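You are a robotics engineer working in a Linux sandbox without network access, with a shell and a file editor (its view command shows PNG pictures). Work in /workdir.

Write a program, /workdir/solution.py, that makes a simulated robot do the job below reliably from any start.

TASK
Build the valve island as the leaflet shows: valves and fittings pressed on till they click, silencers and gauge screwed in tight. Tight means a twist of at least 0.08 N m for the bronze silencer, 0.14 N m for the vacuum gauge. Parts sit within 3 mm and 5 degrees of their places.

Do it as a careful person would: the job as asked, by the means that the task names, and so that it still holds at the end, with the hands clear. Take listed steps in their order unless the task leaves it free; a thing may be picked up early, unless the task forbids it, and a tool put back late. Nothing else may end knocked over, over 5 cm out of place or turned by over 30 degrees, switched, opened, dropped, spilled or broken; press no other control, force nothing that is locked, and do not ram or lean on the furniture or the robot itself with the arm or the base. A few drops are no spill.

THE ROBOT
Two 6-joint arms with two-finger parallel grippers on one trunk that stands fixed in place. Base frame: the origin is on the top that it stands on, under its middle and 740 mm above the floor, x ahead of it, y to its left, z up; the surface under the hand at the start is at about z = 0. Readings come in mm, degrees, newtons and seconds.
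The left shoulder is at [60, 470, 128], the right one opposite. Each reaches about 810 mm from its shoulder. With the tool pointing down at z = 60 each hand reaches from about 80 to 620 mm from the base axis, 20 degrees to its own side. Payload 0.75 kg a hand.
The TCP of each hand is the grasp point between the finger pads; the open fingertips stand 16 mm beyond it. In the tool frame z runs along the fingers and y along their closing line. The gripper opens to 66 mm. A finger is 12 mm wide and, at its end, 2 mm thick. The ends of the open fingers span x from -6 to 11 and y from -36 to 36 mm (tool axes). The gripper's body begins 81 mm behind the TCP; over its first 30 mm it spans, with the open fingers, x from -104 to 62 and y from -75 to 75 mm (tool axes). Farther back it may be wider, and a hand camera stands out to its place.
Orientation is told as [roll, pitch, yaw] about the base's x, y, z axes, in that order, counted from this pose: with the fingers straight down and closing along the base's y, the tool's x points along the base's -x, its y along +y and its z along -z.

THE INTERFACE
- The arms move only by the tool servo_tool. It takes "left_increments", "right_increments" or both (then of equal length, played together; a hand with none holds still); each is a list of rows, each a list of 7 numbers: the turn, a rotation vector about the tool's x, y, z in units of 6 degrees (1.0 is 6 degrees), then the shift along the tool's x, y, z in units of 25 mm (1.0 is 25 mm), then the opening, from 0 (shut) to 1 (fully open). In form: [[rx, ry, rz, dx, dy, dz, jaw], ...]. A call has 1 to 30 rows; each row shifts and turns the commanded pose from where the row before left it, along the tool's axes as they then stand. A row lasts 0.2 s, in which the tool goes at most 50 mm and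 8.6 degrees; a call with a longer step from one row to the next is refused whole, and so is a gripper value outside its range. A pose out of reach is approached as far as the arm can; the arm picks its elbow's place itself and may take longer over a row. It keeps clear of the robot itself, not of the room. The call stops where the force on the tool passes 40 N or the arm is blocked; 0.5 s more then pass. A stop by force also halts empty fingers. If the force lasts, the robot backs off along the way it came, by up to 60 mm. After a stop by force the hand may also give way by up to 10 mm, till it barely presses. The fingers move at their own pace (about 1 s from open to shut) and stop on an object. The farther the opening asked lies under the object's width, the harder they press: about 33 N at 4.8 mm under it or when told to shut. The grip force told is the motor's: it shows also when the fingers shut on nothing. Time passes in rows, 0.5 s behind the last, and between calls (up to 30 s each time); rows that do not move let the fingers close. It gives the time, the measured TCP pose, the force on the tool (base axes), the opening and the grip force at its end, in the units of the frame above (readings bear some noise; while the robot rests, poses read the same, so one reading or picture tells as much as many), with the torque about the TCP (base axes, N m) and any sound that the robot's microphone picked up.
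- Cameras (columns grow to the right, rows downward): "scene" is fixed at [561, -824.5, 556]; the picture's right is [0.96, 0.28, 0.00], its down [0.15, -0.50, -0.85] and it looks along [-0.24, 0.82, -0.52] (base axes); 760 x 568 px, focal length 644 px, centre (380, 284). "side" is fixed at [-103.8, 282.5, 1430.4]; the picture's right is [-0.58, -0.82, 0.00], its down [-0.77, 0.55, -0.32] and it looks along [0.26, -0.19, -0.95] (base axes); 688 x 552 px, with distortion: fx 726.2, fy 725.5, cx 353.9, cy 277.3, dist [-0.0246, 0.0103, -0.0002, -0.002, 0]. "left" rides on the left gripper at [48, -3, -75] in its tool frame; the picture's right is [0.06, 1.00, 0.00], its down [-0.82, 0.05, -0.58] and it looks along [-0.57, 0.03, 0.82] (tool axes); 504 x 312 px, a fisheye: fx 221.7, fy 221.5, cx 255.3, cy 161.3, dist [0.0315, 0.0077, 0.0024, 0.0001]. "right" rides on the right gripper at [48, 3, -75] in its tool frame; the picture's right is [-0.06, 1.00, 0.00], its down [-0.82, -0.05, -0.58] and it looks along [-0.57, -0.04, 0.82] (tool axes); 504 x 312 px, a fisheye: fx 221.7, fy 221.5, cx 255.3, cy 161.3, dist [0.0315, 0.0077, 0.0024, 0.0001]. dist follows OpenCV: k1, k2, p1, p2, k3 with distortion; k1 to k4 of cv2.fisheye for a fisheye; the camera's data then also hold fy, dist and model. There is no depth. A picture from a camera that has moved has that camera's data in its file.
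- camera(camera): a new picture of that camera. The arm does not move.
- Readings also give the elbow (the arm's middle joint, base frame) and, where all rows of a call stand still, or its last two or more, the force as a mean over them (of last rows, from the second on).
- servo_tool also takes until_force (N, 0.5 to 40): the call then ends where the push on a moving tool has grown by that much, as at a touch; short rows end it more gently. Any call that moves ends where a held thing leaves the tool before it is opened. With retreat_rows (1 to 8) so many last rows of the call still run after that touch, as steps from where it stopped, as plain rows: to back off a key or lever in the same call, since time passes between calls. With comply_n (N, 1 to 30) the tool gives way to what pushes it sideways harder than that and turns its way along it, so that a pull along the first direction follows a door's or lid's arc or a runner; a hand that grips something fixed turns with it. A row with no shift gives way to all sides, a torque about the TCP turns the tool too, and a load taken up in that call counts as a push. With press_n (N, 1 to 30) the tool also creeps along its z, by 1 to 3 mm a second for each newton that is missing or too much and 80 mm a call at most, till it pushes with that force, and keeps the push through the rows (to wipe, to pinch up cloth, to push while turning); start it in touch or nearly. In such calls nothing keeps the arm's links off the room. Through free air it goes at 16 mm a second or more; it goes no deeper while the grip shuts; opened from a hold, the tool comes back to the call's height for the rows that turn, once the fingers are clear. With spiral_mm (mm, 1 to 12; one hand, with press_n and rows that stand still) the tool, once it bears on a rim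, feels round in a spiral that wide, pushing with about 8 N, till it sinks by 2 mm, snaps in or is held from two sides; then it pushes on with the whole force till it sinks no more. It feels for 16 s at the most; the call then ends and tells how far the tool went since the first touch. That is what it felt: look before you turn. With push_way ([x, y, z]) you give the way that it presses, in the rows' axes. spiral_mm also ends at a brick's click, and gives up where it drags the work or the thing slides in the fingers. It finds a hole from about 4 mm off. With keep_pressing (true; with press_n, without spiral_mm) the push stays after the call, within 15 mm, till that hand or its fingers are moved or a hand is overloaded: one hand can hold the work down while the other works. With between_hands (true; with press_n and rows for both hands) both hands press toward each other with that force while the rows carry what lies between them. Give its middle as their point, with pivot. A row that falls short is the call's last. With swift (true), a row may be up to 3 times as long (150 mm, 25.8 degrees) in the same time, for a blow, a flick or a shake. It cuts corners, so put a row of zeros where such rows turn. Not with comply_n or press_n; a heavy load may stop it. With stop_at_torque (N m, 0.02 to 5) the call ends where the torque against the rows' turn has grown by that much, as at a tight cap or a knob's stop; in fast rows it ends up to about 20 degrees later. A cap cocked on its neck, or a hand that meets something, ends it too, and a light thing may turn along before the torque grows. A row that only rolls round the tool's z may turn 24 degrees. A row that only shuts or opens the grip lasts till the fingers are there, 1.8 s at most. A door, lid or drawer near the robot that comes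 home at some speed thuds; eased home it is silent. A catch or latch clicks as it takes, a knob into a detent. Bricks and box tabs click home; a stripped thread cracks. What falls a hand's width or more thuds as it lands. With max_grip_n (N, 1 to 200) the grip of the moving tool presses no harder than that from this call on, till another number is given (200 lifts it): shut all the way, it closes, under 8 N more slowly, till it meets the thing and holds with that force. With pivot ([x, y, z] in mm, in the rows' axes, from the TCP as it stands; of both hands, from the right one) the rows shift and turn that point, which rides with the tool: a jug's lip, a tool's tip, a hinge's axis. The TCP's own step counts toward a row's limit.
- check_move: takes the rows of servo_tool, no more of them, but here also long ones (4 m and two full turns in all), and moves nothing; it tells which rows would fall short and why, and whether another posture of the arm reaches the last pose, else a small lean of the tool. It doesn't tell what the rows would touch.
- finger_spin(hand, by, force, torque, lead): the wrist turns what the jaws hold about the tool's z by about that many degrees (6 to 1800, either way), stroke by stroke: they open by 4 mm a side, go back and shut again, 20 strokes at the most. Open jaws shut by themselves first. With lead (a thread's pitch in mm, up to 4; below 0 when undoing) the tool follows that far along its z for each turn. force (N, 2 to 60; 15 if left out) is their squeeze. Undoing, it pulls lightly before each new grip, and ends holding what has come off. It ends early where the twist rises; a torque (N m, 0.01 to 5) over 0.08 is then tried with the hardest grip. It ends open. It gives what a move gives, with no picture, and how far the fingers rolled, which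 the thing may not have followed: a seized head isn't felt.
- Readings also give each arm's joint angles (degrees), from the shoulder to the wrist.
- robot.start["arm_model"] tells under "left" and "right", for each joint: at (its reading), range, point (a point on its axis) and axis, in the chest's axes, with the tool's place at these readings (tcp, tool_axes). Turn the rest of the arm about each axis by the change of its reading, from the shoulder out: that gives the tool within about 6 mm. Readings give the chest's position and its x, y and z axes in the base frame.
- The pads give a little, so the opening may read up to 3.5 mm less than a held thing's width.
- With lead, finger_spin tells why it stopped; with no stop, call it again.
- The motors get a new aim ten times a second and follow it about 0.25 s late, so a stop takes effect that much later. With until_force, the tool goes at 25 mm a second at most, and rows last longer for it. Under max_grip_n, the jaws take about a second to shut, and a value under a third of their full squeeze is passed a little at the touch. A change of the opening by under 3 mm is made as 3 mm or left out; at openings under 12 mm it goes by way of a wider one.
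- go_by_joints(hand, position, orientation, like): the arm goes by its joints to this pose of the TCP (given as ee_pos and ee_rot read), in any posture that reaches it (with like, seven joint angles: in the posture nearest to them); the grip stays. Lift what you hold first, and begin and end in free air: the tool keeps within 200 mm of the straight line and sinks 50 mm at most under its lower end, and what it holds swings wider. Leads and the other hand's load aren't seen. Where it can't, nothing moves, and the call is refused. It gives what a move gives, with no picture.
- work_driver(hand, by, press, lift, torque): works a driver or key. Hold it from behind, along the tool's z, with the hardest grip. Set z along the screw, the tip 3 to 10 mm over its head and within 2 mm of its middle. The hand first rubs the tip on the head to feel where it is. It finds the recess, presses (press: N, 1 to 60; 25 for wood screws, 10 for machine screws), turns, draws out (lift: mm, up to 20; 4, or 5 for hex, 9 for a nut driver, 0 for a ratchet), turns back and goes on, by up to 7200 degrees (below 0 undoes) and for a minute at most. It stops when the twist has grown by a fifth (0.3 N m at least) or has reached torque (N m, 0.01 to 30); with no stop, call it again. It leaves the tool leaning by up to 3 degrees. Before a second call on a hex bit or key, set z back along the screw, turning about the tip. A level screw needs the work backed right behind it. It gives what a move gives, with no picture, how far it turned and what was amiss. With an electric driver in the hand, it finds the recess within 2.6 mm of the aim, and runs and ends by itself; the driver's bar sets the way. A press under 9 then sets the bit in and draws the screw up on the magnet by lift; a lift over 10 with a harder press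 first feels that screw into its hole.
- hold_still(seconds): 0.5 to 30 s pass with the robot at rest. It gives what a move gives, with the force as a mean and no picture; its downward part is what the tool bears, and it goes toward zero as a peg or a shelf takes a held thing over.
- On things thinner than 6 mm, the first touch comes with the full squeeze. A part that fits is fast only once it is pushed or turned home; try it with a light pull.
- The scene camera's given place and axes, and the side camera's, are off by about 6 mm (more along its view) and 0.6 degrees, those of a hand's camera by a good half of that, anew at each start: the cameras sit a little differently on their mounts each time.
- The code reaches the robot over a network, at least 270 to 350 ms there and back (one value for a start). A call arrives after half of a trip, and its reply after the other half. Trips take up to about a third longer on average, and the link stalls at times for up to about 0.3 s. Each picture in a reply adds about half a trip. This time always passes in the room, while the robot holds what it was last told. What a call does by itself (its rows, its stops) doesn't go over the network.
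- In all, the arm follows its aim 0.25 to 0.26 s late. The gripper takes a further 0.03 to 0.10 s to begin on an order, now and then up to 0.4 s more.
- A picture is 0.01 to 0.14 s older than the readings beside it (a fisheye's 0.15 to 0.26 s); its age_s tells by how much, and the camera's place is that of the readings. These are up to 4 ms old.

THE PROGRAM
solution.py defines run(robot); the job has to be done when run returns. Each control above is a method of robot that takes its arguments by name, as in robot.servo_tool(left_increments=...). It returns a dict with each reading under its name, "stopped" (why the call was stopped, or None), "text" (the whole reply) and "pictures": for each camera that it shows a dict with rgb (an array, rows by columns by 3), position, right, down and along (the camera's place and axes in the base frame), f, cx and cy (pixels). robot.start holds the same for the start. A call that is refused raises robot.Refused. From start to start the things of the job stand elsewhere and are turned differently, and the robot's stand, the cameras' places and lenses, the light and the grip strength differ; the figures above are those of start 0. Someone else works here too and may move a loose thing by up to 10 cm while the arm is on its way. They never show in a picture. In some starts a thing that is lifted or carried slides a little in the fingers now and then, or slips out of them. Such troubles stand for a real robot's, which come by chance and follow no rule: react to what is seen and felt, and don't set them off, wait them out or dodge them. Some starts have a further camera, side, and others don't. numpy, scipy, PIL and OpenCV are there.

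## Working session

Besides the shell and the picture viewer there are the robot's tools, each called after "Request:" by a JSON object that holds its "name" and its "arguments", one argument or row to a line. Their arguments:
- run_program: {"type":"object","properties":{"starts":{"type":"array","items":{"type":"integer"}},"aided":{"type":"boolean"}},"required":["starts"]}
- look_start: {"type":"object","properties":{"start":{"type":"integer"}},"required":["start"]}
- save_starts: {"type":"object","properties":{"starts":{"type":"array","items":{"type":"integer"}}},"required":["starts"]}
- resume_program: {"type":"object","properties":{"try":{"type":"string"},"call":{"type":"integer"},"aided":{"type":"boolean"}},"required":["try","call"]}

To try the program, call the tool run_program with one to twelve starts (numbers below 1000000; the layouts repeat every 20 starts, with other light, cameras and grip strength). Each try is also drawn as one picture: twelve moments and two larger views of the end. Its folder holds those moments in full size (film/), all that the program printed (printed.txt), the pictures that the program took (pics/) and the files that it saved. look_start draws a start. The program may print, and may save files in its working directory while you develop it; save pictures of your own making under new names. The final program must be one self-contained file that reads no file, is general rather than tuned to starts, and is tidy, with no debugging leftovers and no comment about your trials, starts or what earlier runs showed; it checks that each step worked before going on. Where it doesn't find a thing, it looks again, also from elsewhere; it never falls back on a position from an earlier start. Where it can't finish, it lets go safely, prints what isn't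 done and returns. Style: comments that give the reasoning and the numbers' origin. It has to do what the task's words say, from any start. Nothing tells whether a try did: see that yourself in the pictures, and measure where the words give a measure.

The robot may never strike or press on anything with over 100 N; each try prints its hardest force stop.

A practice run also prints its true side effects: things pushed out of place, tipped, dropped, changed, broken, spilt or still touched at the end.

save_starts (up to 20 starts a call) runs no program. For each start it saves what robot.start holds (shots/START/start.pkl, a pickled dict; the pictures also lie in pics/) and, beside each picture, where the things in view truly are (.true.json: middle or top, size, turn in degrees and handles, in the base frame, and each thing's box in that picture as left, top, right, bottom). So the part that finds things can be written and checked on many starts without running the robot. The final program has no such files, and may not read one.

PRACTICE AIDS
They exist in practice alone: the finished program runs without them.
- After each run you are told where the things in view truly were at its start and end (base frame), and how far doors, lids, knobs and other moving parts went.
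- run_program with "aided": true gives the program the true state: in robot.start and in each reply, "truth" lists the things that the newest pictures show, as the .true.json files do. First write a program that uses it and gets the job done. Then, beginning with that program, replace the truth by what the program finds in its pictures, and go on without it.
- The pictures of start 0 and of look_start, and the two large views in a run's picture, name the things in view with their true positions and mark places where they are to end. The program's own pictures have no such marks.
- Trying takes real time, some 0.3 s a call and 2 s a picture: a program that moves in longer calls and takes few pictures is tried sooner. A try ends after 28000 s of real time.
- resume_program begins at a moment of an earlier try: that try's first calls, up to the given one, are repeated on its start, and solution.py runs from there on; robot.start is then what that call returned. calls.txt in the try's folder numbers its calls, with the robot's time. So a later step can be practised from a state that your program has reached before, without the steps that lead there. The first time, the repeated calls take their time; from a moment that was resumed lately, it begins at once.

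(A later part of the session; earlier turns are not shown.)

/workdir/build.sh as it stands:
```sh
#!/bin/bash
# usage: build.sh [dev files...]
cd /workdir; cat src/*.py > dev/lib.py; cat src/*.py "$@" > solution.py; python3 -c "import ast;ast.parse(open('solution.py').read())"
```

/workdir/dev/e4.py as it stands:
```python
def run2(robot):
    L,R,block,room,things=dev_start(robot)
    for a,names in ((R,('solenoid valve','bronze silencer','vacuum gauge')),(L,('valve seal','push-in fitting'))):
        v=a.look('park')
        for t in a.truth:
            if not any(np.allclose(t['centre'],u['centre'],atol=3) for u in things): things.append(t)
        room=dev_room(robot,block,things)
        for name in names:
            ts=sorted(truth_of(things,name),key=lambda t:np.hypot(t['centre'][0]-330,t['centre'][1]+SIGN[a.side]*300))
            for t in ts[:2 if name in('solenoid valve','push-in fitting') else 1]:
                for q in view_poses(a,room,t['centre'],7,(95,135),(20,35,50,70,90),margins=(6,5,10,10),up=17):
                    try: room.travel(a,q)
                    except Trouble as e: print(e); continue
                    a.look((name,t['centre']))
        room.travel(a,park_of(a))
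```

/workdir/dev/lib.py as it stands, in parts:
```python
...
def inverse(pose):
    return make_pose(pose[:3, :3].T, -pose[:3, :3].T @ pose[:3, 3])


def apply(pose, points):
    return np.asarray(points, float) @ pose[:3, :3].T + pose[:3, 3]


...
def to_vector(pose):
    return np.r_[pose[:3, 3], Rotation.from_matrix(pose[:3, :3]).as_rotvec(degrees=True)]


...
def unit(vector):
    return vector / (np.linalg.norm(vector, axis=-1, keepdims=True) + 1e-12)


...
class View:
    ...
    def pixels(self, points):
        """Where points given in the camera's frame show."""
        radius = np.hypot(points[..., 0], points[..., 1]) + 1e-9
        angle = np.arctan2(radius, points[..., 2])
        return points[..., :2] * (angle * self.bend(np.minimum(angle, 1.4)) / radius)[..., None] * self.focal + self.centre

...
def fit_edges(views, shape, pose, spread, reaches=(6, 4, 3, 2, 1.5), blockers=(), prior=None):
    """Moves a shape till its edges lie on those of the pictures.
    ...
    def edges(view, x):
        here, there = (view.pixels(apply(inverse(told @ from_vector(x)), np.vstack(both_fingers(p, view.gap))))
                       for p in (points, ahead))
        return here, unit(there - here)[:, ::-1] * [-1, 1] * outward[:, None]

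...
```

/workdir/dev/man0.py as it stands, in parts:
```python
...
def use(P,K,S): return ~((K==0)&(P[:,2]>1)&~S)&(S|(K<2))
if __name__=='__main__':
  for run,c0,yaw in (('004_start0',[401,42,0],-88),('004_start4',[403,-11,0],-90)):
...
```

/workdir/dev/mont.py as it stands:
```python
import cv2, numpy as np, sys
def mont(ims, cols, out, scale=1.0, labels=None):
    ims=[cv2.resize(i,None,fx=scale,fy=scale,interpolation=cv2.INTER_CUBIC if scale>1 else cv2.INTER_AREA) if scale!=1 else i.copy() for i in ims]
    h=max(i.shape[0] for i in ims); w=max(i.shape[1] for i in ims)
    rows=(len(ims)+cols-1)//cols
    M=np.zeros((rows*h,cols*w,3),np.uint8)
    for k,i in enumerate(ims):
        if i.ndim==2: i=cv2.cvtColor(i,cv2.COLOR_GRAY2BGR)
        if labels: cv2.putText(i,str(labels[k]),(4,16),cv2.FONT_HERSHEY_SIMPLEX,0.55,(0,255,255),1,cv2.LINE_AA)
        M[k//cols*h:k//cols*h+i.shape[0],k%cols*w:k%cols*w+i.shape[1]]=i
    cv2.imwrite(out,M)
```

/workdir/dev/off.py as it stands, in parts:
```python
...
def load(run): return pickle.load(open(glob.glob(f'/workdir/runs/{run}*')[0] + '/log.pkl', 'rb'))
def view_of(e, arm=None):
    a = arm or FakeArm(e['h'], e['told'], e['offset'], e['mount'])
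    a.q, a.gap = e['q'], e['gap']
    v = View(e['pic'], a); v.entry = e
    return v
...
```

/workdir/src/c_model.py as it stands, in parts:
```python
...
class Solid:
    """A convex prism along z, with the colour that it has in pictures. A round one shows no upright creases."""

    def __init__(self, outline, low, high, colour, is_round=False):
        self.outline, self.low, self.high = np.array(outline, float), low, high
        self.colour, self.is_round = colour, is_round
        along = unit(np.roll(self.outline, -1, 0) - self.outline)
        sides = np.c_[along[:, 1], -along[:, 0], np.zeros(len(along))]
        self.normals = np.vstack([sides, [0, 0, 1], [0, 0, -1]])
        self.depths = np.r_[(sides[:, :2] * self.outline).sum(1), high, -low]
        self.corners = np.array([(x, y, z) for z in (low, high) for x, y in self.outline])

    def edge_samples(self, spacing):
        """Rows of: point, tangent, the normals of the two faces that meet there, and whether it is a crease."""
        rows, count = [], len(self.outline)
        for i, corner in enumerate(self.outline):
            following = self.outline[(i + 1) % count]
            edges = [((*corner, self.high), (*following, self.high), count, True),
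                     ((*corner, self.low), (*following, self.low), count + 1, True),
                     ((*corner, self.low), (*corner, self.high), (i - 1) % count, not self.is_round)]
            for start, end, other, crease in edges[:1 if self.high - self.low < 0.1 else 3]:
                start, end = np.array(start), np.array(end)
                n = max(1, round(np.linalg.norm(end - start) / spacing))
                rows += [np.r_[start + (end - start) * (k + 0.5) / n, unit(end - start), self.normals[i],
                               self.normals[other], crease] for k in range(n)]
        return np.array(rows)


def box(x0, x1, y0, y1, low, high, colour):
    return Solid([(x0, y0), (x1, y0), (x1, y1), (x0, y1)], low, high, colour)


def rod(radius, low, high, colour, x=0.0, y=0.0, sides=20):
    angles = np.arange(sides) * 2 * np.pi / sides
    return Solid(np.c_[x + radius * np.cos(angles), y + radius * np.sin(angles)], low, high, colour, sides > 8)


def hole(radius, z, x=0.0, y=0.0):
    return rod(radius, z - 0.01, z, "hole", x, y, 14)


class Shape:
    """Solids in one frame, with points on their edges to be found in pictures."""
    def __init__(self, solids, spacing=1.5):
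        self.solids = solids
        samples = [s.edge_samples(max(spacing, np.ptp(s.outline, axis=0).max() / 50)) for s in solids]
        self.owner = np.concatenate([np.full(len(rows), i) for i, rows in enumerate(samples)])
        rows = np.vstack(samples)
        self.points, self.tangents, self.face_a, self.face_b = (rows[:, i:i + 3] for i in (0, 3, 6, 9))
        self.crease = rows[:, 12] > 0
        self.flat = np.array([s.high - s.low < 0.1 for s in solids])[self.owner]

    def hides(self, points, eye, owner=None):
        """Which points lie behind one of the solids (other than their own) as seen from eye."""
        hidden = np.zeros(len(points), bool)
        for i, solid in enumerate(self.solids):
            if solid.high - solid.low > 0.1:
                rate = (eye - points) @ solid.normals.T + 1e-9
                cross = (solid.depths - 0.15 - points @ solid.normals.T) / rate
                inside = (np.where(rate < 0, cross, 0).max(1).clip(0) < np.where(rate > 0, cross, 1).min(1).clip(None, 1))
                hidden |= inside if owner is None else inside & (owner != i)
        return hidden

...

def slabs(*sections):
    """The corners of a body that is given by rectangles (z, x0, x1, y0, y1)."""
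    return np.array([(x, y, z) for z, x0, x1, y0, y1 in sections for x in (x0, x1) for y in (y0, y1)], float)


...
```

View /workdir/tmp/a.png

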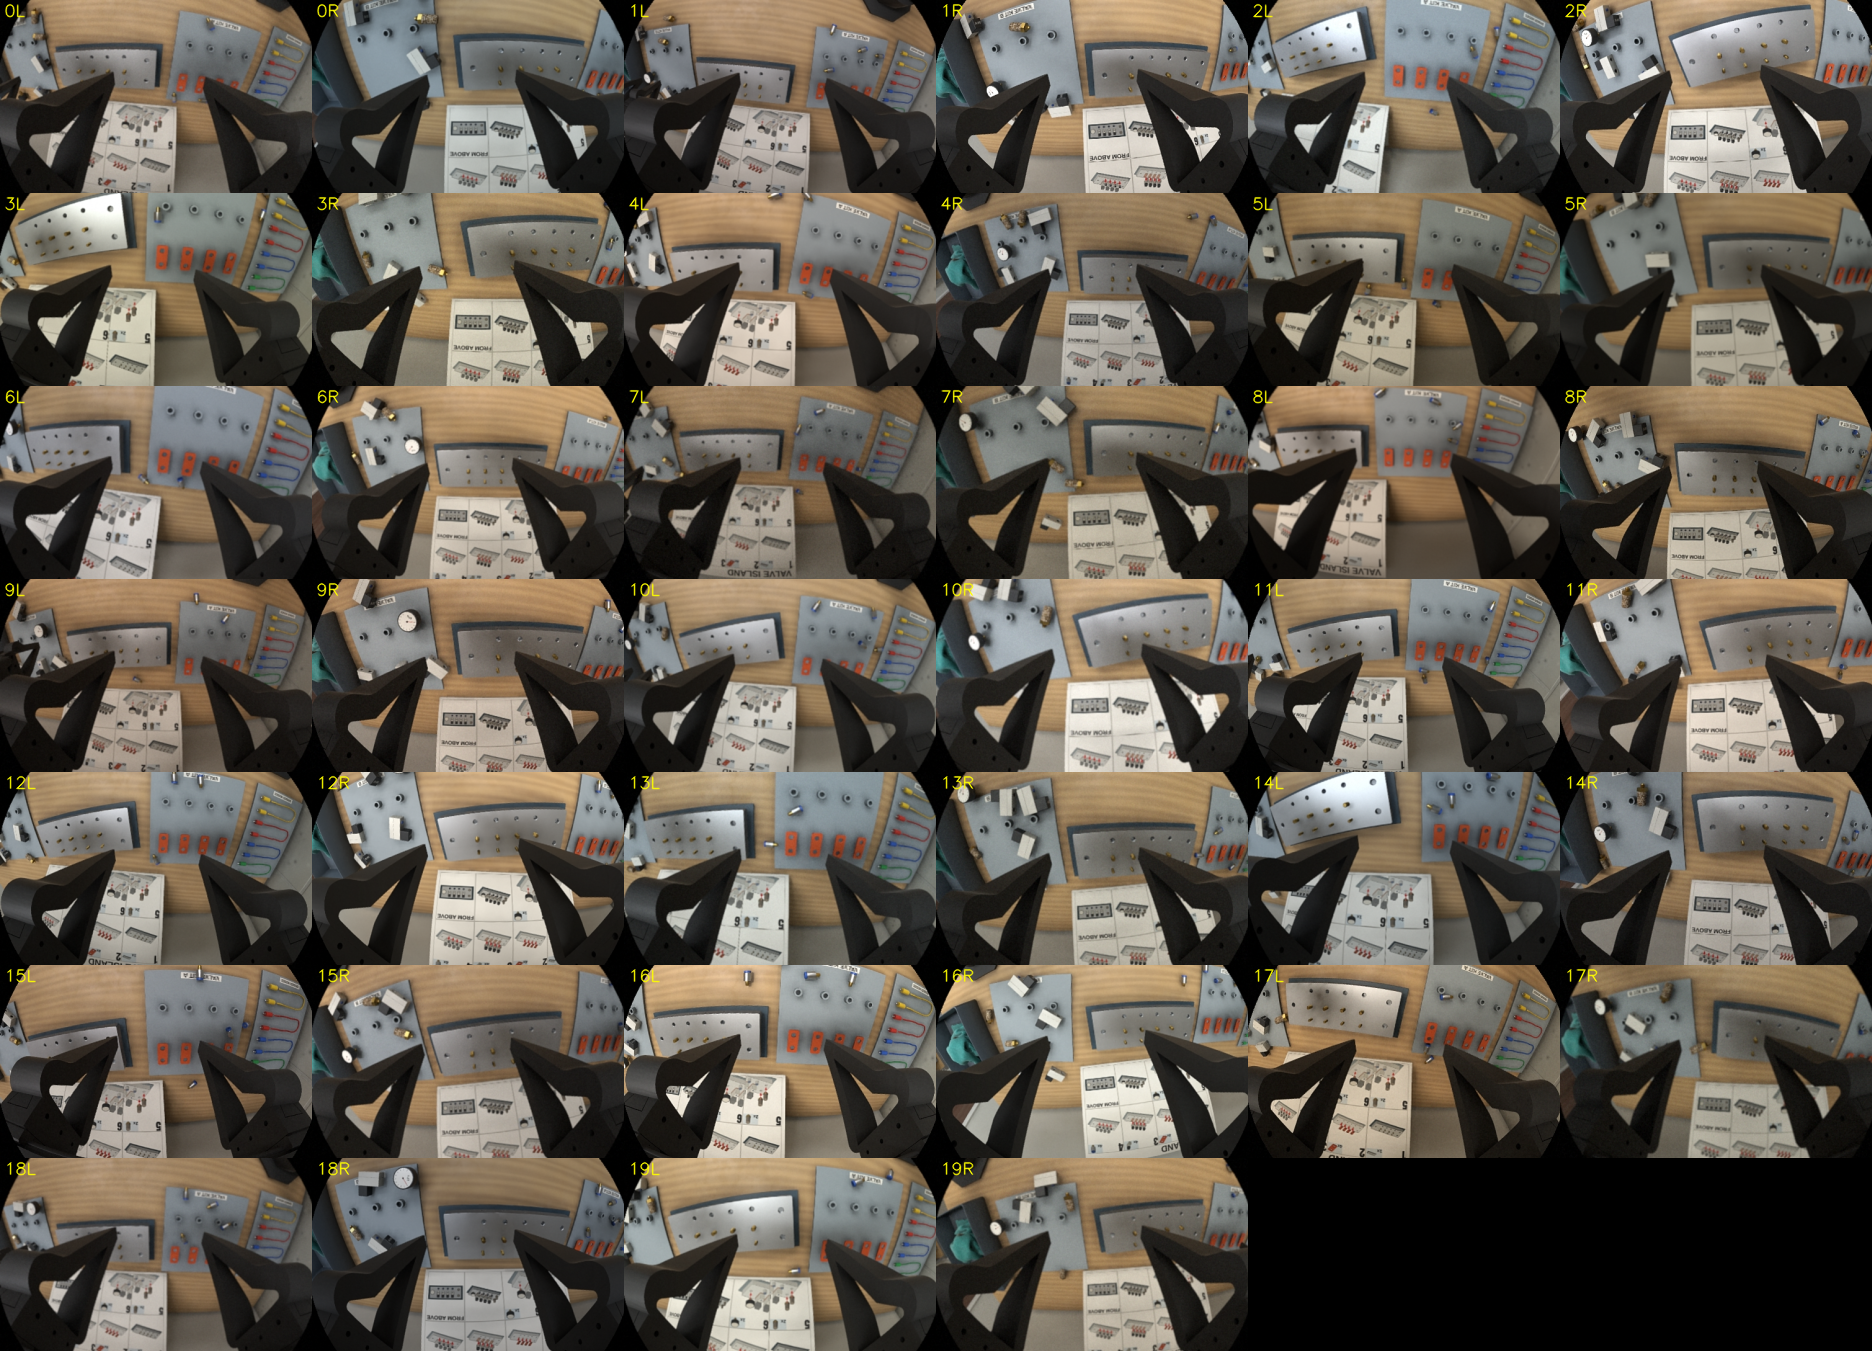

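```bash
cd /workdir && python3 - <<'E'
s=open('src/c_model.py').read()
s=s.replace('''    def __init__(self, outline, low, high, colour, is_round=False):
        self.outline, self.low, self.high = np.array(outline, float), low, high
''','''    def __init__(self, outline, low, high, colour, is_round=False):
        self.outline, self.low, self.high = np.array(outline, float), low, high
        self.flat = high - low < 0.1        # a mere mark on a face: it looks up, or down if it lies at or under z = 0
''')
s=s.replace("            for start, end, other, crease in edges[:1 if self.high - self.low < 0.1 else 3]:","            for start, end, other, crease in ([edges[self.high <= 0]] if self.flat else edges):")
s=s.replace("        self.flat = np.array([s.high - s.low < 0.1 for s in solids])[self.owner]","        self.flat = np.array([s.flat for s in solids])[self.owner]")
s=s.replace("            if solid.high - solid.low > 0.1:","            if not solid.flat:")
s=s.replace('''def hole(radius, z, x=0.0, y=0.0):
    return rod(radius, z - 0.01, z, "hole", x, y, 14)
''','''def mark(radius, z, x=0.0, y=0.0, colour="hole"):
    return rod(radius, z - 0.01, z, colour, x, y, 14 if radius < 8 else 32)


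def rounded_plate(half_x, half_y, radius, thickness, colour):
    angles = np.radians([90 * quarter + step for quarter in range(4) for step in (0, 30, 60, 90)])
    middles = np.repeat([(1, 1), (-1, 1), (-1, -1), (1, -1)], 4, 0) * [half_x - radius, half_y - radius]
    return Solid(middles + radius * np.c_[np.cos(angles), np.sin(angles)], 0, thickness, colour, True)
''').replace("[hole(","[mark(")
s=s.replace('''    def hides(self, points, eye, owner=None):''','''    def inside(self, points, margin):
        """For each solid, which points lie within margin of it."""
        return np.array([(points @ s.normals.T - s.depths).max(1) < margin for s in self.solids])

    def patches(self, count):
        """About count like patches of the surface: their middles, normals, colours and area."""
        random, found = np.random.default_rng(0), []
        bodies = [s for s in self.solids if not s.flat]
        for solid in bodies:
            hull = ConvexHull(solid.corners)
            corners = solid.corners[hull.simplices]
            areas = np.linalg.norm(np.cross(corners[:, 1] - corners[:, 0], corners[:, 2] - corners[:, 0]), axis=1)
            pick = random.choice(len(areas), int(hull.area), p=areas / areas.sum())     # one to a square millimetre
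            points = (random.dirichlet([1, 1, 1], len(pick))[..., None] * corners[pick]).sum(1)
            normals, colours = hull.equations[pick, :3], np.full(len(pick), solid.colour, object)
            for other, covered in zip(self.solids, self.inside(points + 0.1 * normals, 0.0) | self.inside(points, 0.02)
                                      & np.array([[s.flat] for s in self.solids])):
                colours[covered] = other.colour if other.flat else None
            found += [row for row in zip(points, normals, colours) if row[2]]
        points, normals, colours = (np.array(column) for column in zip(*found))
        chosen, apart = [], np.full(len(points), np.inf)
        while len(chosen) < count:
            chosen.append(apart.argmax())
            apart = np.minimum(apart, np.linalg.norm(points + 2 * normals - (points + 2 * normals)[chosen[-1]], axis=1))
        nearest = np.linalg.norm((points + 2 * normals)[:, None] - (points + 2 * normals)[chosen], axis=2).argmin(1)
        return points[chosen], normals[chosen], colours[chosen], np.bincount(nearest, minlength=count)

    def hides(self, points, eye, owner=None):''')
s=s.replace('''

def slabs(''','''
# The parts, measured in close views. Each has z up as it is fitted, and its origin in the face that it is seated on.
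SEAL = Shape([rounded_plate(12, 28, 4, 4, "seal")] + [mark(5.5, z, 0, y) for y in (-16, 16) for z in (0, 4)])
VALVE = Shape([box(-11, 11, -28, 28, 0, 30, "white"), box(-11, 11, 4, 28, 30, 54, "black"),
               rod(3, 30, 32, "blue", 0, -14, 10), mark(4.6, 0, 0, -16), mark(3.3, 0, 0, 16)])
FITTING = Shape([rod(3.8, -9.5, 0, "brass"), rod(8, 0, 17, "metal"), rod(7, 17, 21, "blue")], 1.2)
SILENCER = Shape([rod(4.5, -8, 0, "brass"), rod(11.55, 0, 8, "brass", sides=6), rod(9.5, 8, 38, "bronze")])
GAUGE = Shape([rod(4.5, -8, 0, "brass"), rod(7, 0, 14, "brass", sides=6), rod(21, 14, 34, "black", sides=36),
               mark(19.3, 34, colour="white")])


def slabs(''')
open('src/c_model.py','w').write(s)
E
./build.sh
cat > tmp/p1.py <<'E'
import sys; sys.path.insert(0,'dev')
from off import *
SH={'solenoid valve':VALVE,'push-in fitting':FITTING,'bronze silencer':SILENCER,'vacuum gauge':GAUGE,'valve seal':SEAL}
def feats(v,ref=None):
    lg=np.log(v.image+6); F=np.dstack([lg[...,0]-lg[...,1],lg[...,1]-lg[...,2],lg[...,1]])
    if ref is None:
        s=F[::3,::3][v.free[::3,::3]>0]; m=np.array([0.22,0.36])
        for w in (0.12,0.08,0.05,0.04):
            k=np.exp(-0.5*(((s[:,:2]-m)/[w,1.3*w])**2).sum(1)); m=k@s[:,:2]/k.sum()
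        return np.r_[m,k@s[:,2]/k.sum(),k.mean()]
    F=F-ref[:3]+[0.22,0.36,0]
    g=np.log(v.rgb.astype(np.float32).mean(2)+6); hp=cv2.GaussianBlur(g,(0,0),0.7)-cv2.GaussianBlur(g,(0,0),2)
    return np.dstack([F,np.sqrt(cv2.medianBlur(np.abs(hp),5))])
PROV={'wood':([.22,.36,0,.08],[.04,.06,.3,.05]),'tray':([-.08,-.05,-.1,.08],[.04,.05,.3,.05]),'white':([.03,.05,.1,.08],[.04,.06,.35,.06]),'black':([.02,0,-1.1,.1],[.08,.1,.3,.08]),
'seal':([.8,.5,-.5,.1],[.15,.15,.3,.08]),'blue':([-.4,-.6,-.7,.15],[.15,.22,.4,.1]),'brass':([.3,.95,-.4,.17],[.12,.28,.45,.1]),'bronze':([.2,.25,-.3,.27],[.07,.12,.35,.07]),'metal':([.04,.05,-.2,.12],[.05,.08,.35,.08])}
def probs(F):
    ll=np.stack([np.exp(-0.5*(((F-m)/s)**2).sum(2))/np.prod(s) for m,s in PROV.values()]); tot=ll.sum(0)+1
    P={k:ll[i]/tot for i,k in enumerate(PROV)}; P['white']=P['metal']=P['white']+P['metal']; P['hole']=0*tot+.5
    return P
def score(shape,poses,V):
    pts,nrm,col,area=shape.pat; tot=0
    names=list(V[0].P); ci=np.array([names.index(c) for c in col])
    for v in V:
        loc=np.float32(inverse(v.camera)@poses); p=np.float32(pts)@loc[:,:3,:3].transpose(0,2,1)+loc[:,None,:3,3]; n=np.float32(nrm)@loc[:,:3,:3].transpose(0,2,1)
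        w=np.maximum(0,-(unit(p)*n).sum(2))*area; px=(v.pixels(p)+.5).astype(int); x=px[...,0].clip(0,503); y=px[...,1].clip(0,311)
        tot=tot+(w*v.stack[ci,y,x]).sum(1)
    return tot/len(V)
def locate(shape,c,V):
    rng=np.random.default_rng(0); mid=(shape.points.min(0)+shape.points.max(0))/2
    def mk(R,p): T=np.tile(np.eye(4),(len(p),1,1)); T[:,:3,:3]=R.as_matrix(); T[:,:3,3]=p-R.apply(mid); return T
    R=Rotation.random(1500,random_state=0); p=c+rng.normal(0,2,(1500,3)); s=score(shape,mk(R,p),V)
    for it in range(7):
        top=np.argsort(-s)[:max(4,20-3*it)]; k=np.repeat(top,300//len(top)); sc=0.7**it
        R2=Rotation.from_rotvec(rng.normal(0,.2*sc,(len(k),3)))*R[k]; p2=p[k]+rng.normal(0,2.5*sc,(len(k),3))
        s=np.r_[s[top],score(shape,mk(R2,p2),V)]; R=Rotation.concatenate([R[top],R2]); p=np.vstack([p[top],p2])
    return mk(R,p)[s.argmax()],s.max()
if __name__=='__main__':
  out=[]
  for sh in SH.values(): sh.pat=sh.patches(120)
  for st in (0,4,9,12):
    E=[e for e in load(f'007_start{st}') if e['kind']=='cam' and isinstance(e['tag'],tuple)]
    V=[view_of(e) for e in E]; refs=np.array([feats(v) for v in V])
    for h in ('left','right'):
        k=[i for i,v in enumerate(V) if v.arm.side==h and refs[i,3]>0.05]; ref=np.median(refs[k],0); print(st,h,ref,refs[k].std(0))
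        for v in V:
            if v.arm.side==h: v.ref=ref; v.P=probs(feats(v,ref)); v.stack=np.float32([(2*cv2.GaussianBlur(p,(0,0),1)-1)*v.free for p in v.P.values()])
    for tag in sorted(set((e['tag'][0],tuple(e['tag'][1])) for e in E)):
        idx=[i for i,e in enumerate(E) if (e['tag'][0],tuple(e['tag'][1]))==tag]; W=[V[i] for i in idx]; sh=SH[tag[0]]; t=time.time()
        T,s=locate(sh,np.array(tag[1]),W); T2,share,cov=fit_edges(W,sh,T,(3,3,3,8,8,8),(5,4,3,2,1.5,1.5))
        print('  ',tag,int(s),round(share,2),apply(T2,(sh.points.min(0)+sh.points.max(0))/2)-tag[1],to_vector(inverse(T)@T2),round(time.time()-t,1))
        out.append((st,tag,idx,T2))
  pickle.dump(out,open('tmp/poses.pkl','wb'))
E
time python3 tmp/p1.py
```

```text
0 left [0.21 0.3  4.7  0.2 ] [0.02 0.03 0.12 0.09]
0 right [0.14 0.26 4.72 0.31] [0.01 0.02 0.13 0.1 ]
   ('bronze silencer', (304.0, -169.0, 18.0)) 499 0.62 [ 5.23 -1.84  0.47] [ 0.56  0.51 -1.16  3.45 -1.69 10.59] 0.9
   ('push-in fitting', (258.0, 304.0, 16.0)) 129 0.58 [7.39 0.49 0.47] [ 1.41  0.36  0.71  2.78 -2.76 -1.9 ] 0.6
   ('push-in fitting', (483.0, 252.0, 16.0)) 162 0.63 [ 6.89 -0.97  1.14] [ 1.34  0.52  0.7   4.06 -4.95 -2.39] 0.7
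   ('solenoid valve', (216.0, -250.0, 15.0)) 598 0.7 [ 5.24 -1.74  0.42] [-3.82 -2.29  2.47 -0.99 10.26 -2.77] 0.7
   ('solenoid valve', (255.0, -334.0, 19.0)) 797 0.7 [ 5.43 -1.8  -0.02] [-0.09 -2.65  1.39 -2.1   2.71  0.08] 0.7
   ('vacuum gauge', (532.0, -374.0, 21.0)) 228 0.55 [ 5.72 -1.11 -1.04] [-1.66 -1.2  -0.26 -1.58  6.39  2.8 ] 0.8
   ('valve seal', (430.0, 321.0, 18.0)) 664 0.83 [ 8.09 -1.11  0.51] [ 0.18  0.6  -0.51  0.38 -0.94  1.3 ] 0.8
4 left [0.23 0.34 4.75 0.26] [0.02 0.04 0.13 0.13]
4 right [0.18 0.28 4.68 0.21] [0.04 0.06 0.29 0.09]
   ('bronze silencer', (235.0, -304.0, 18.0)) 480 0.68 [-3.32 -2.33  0.91] [  0.29  -0.54  -1.    -1.41   0.99 -16.42] 0.4
   ('push-in fitting', (226.0, 203.0, 16.0)) 50 0.15 [ 5.43  8.48 -7.49] [-0.53 -0.63 -0.66 -5.91 -0.79 -0.43] 0.4
   ('push-in fitting', (473.0, 228.0, 16.0)) 119 0.68 [-3.08 -2.22  1.51] [-0.36  0.97  1.66 -0.12 -5.26 -1.43] 0.5
   ('solenoid valve', (249.0, -248.0, 19.0)) 958 0.14 [ -7.02   0.85 -11.02] [ 0.31 -0.46 -0.77 -1.15 -0.71 -0.73] 0.7
   ('solenoid valve', (379.0, -242.0, 19.0)) 1094 0.14 [-6.69  0.42 -4.59] [-0.03  1.78  1.28  2.08 -0.04 -0.76] 0.6
   ('vacuum gauge', (314.0, -372.0, 29.0)) 569 0.67 [-3.65 -1.9   0.46] [-0.38  1.15  1.4  -0.57  2.95  0.29] 0.4
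   ('valve seal', (416.0, 272.0, 18.0)) 634 0.85 [-2.63 -2.97  1.3 ] [ 0.39  0.6  -0.5   1.46 -0.1   0.98] 0.5
9 left [0.24 0.32 4.63 0.18] [0.05 0.08 0.28 0.12]
9 right [0.24 0.32 4.67 0.22] [0.04 0.06 0.21 0.12]
   ('bronze silencer', (504.0, -339.0, 10.0)) 653 0.59 [-0.58  1.15 -0.61] [-1.16  0.15  0.05  0.21  1.78 15.9 ] 0.7
   ('push-in fitting', (232.0, 322.0, 10.0)) 168 0.15 [12.97 -0.62 -5.69] [-0.2  -0.66 -1.38  4.24 -2.36 -1.03] 0.5
   ('push-in fitting', (276.0, 410.0, 16.0)) 147 0.72 [-5.77 -0.1   1.01] [-0.3  -0.14  0.75  2.64  2.19  4.7 ] 0.5
   ('solenoid valve', (414.0, -194.0, 35.0)) 1085 0.23 [-2.81 -0.93 -1.01] [-1.07  1.04  0.53  2.4   2.77 -3.04] 0.7
   ('solenoid valve', (427.0, -336.0, 19.0)) 888 0.16 [ 5.45  5.97 -2.54] [-0.66 -0.08 -0.2   0.3  -0.3   3.49] 0.7
   ('vacuum gauge', (283.0, -137.0, 29.0)) 353 0.67 [-2.27 -0.05  0.89] [ 0.71  0.58  0.44 -2.89 -1.16 -1.82] 0.7
   ('valve seal', (430.0, 315.0, 18.0)) 670 0.89 [-5.4   1.03  1.56] [-0.14 -0.11 -0.72  1.1  -2.53  0.35] 0.6
12 left [0.17 0.28 4.78 0.24] [0.04 0.05 0.17 0.1 ]
12 right [0.19 0.3  4.99 0.23] [0.03 0.04 0.15 0.12]
   ('bronze silencer', (482.0, -309.0, 18.0)) 600 0.66 [ 2.62 -1.06  1.37] [ 0.09  1.06 -0.74  2.08 -0.78 10.97] 0.7
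   ('push-in fitting', (245.0, 181.0, 16.0)) 76 0.71 [2.95 0.07 0.93] [ 1.22  0.29  0.79  2.78 -4.94 -1.81] 0.6
   ('push-in fitting', (247.0, 243.0, 16.0)) 83 0.69 [3.03 0.04 0.89] [-1.08  0.14  1.47  2.33  4.41  2.37] 0.6
   ('solenoid valve', (224.0, -351.0, 18.0)) 895 0.34 [ 1.18 -1.62 -1.25] [-0.41 -1.06  1.19 -4.95  2.84 -1.41] 0.5
   ('solenoid valve', (377.0, -308.0, 19.0)) 1217 0.69 [ 1.95 -1.22  1.4 ] [-1.61  1.97  0.38  2.1   5.06 -1.08] 0.6
   ('vacuum gauge', (221.0, -280.0, 19.0)) 299 0.67 [ 2.   -1.5   1.72] [  3.27  -0.87   0.43  -2.27  -2.15 -16.53] 0.7
   ('valve seal', (411.0, 284.0, 18.0)) 592 0.79 [ 3.09 -1.39  0.86] [ 0.61  0.67 -0.85  0.28 -2.14  0.72] 0.7
real	0m48.566s
user	0m46.623s
sys	0m1.896s
```

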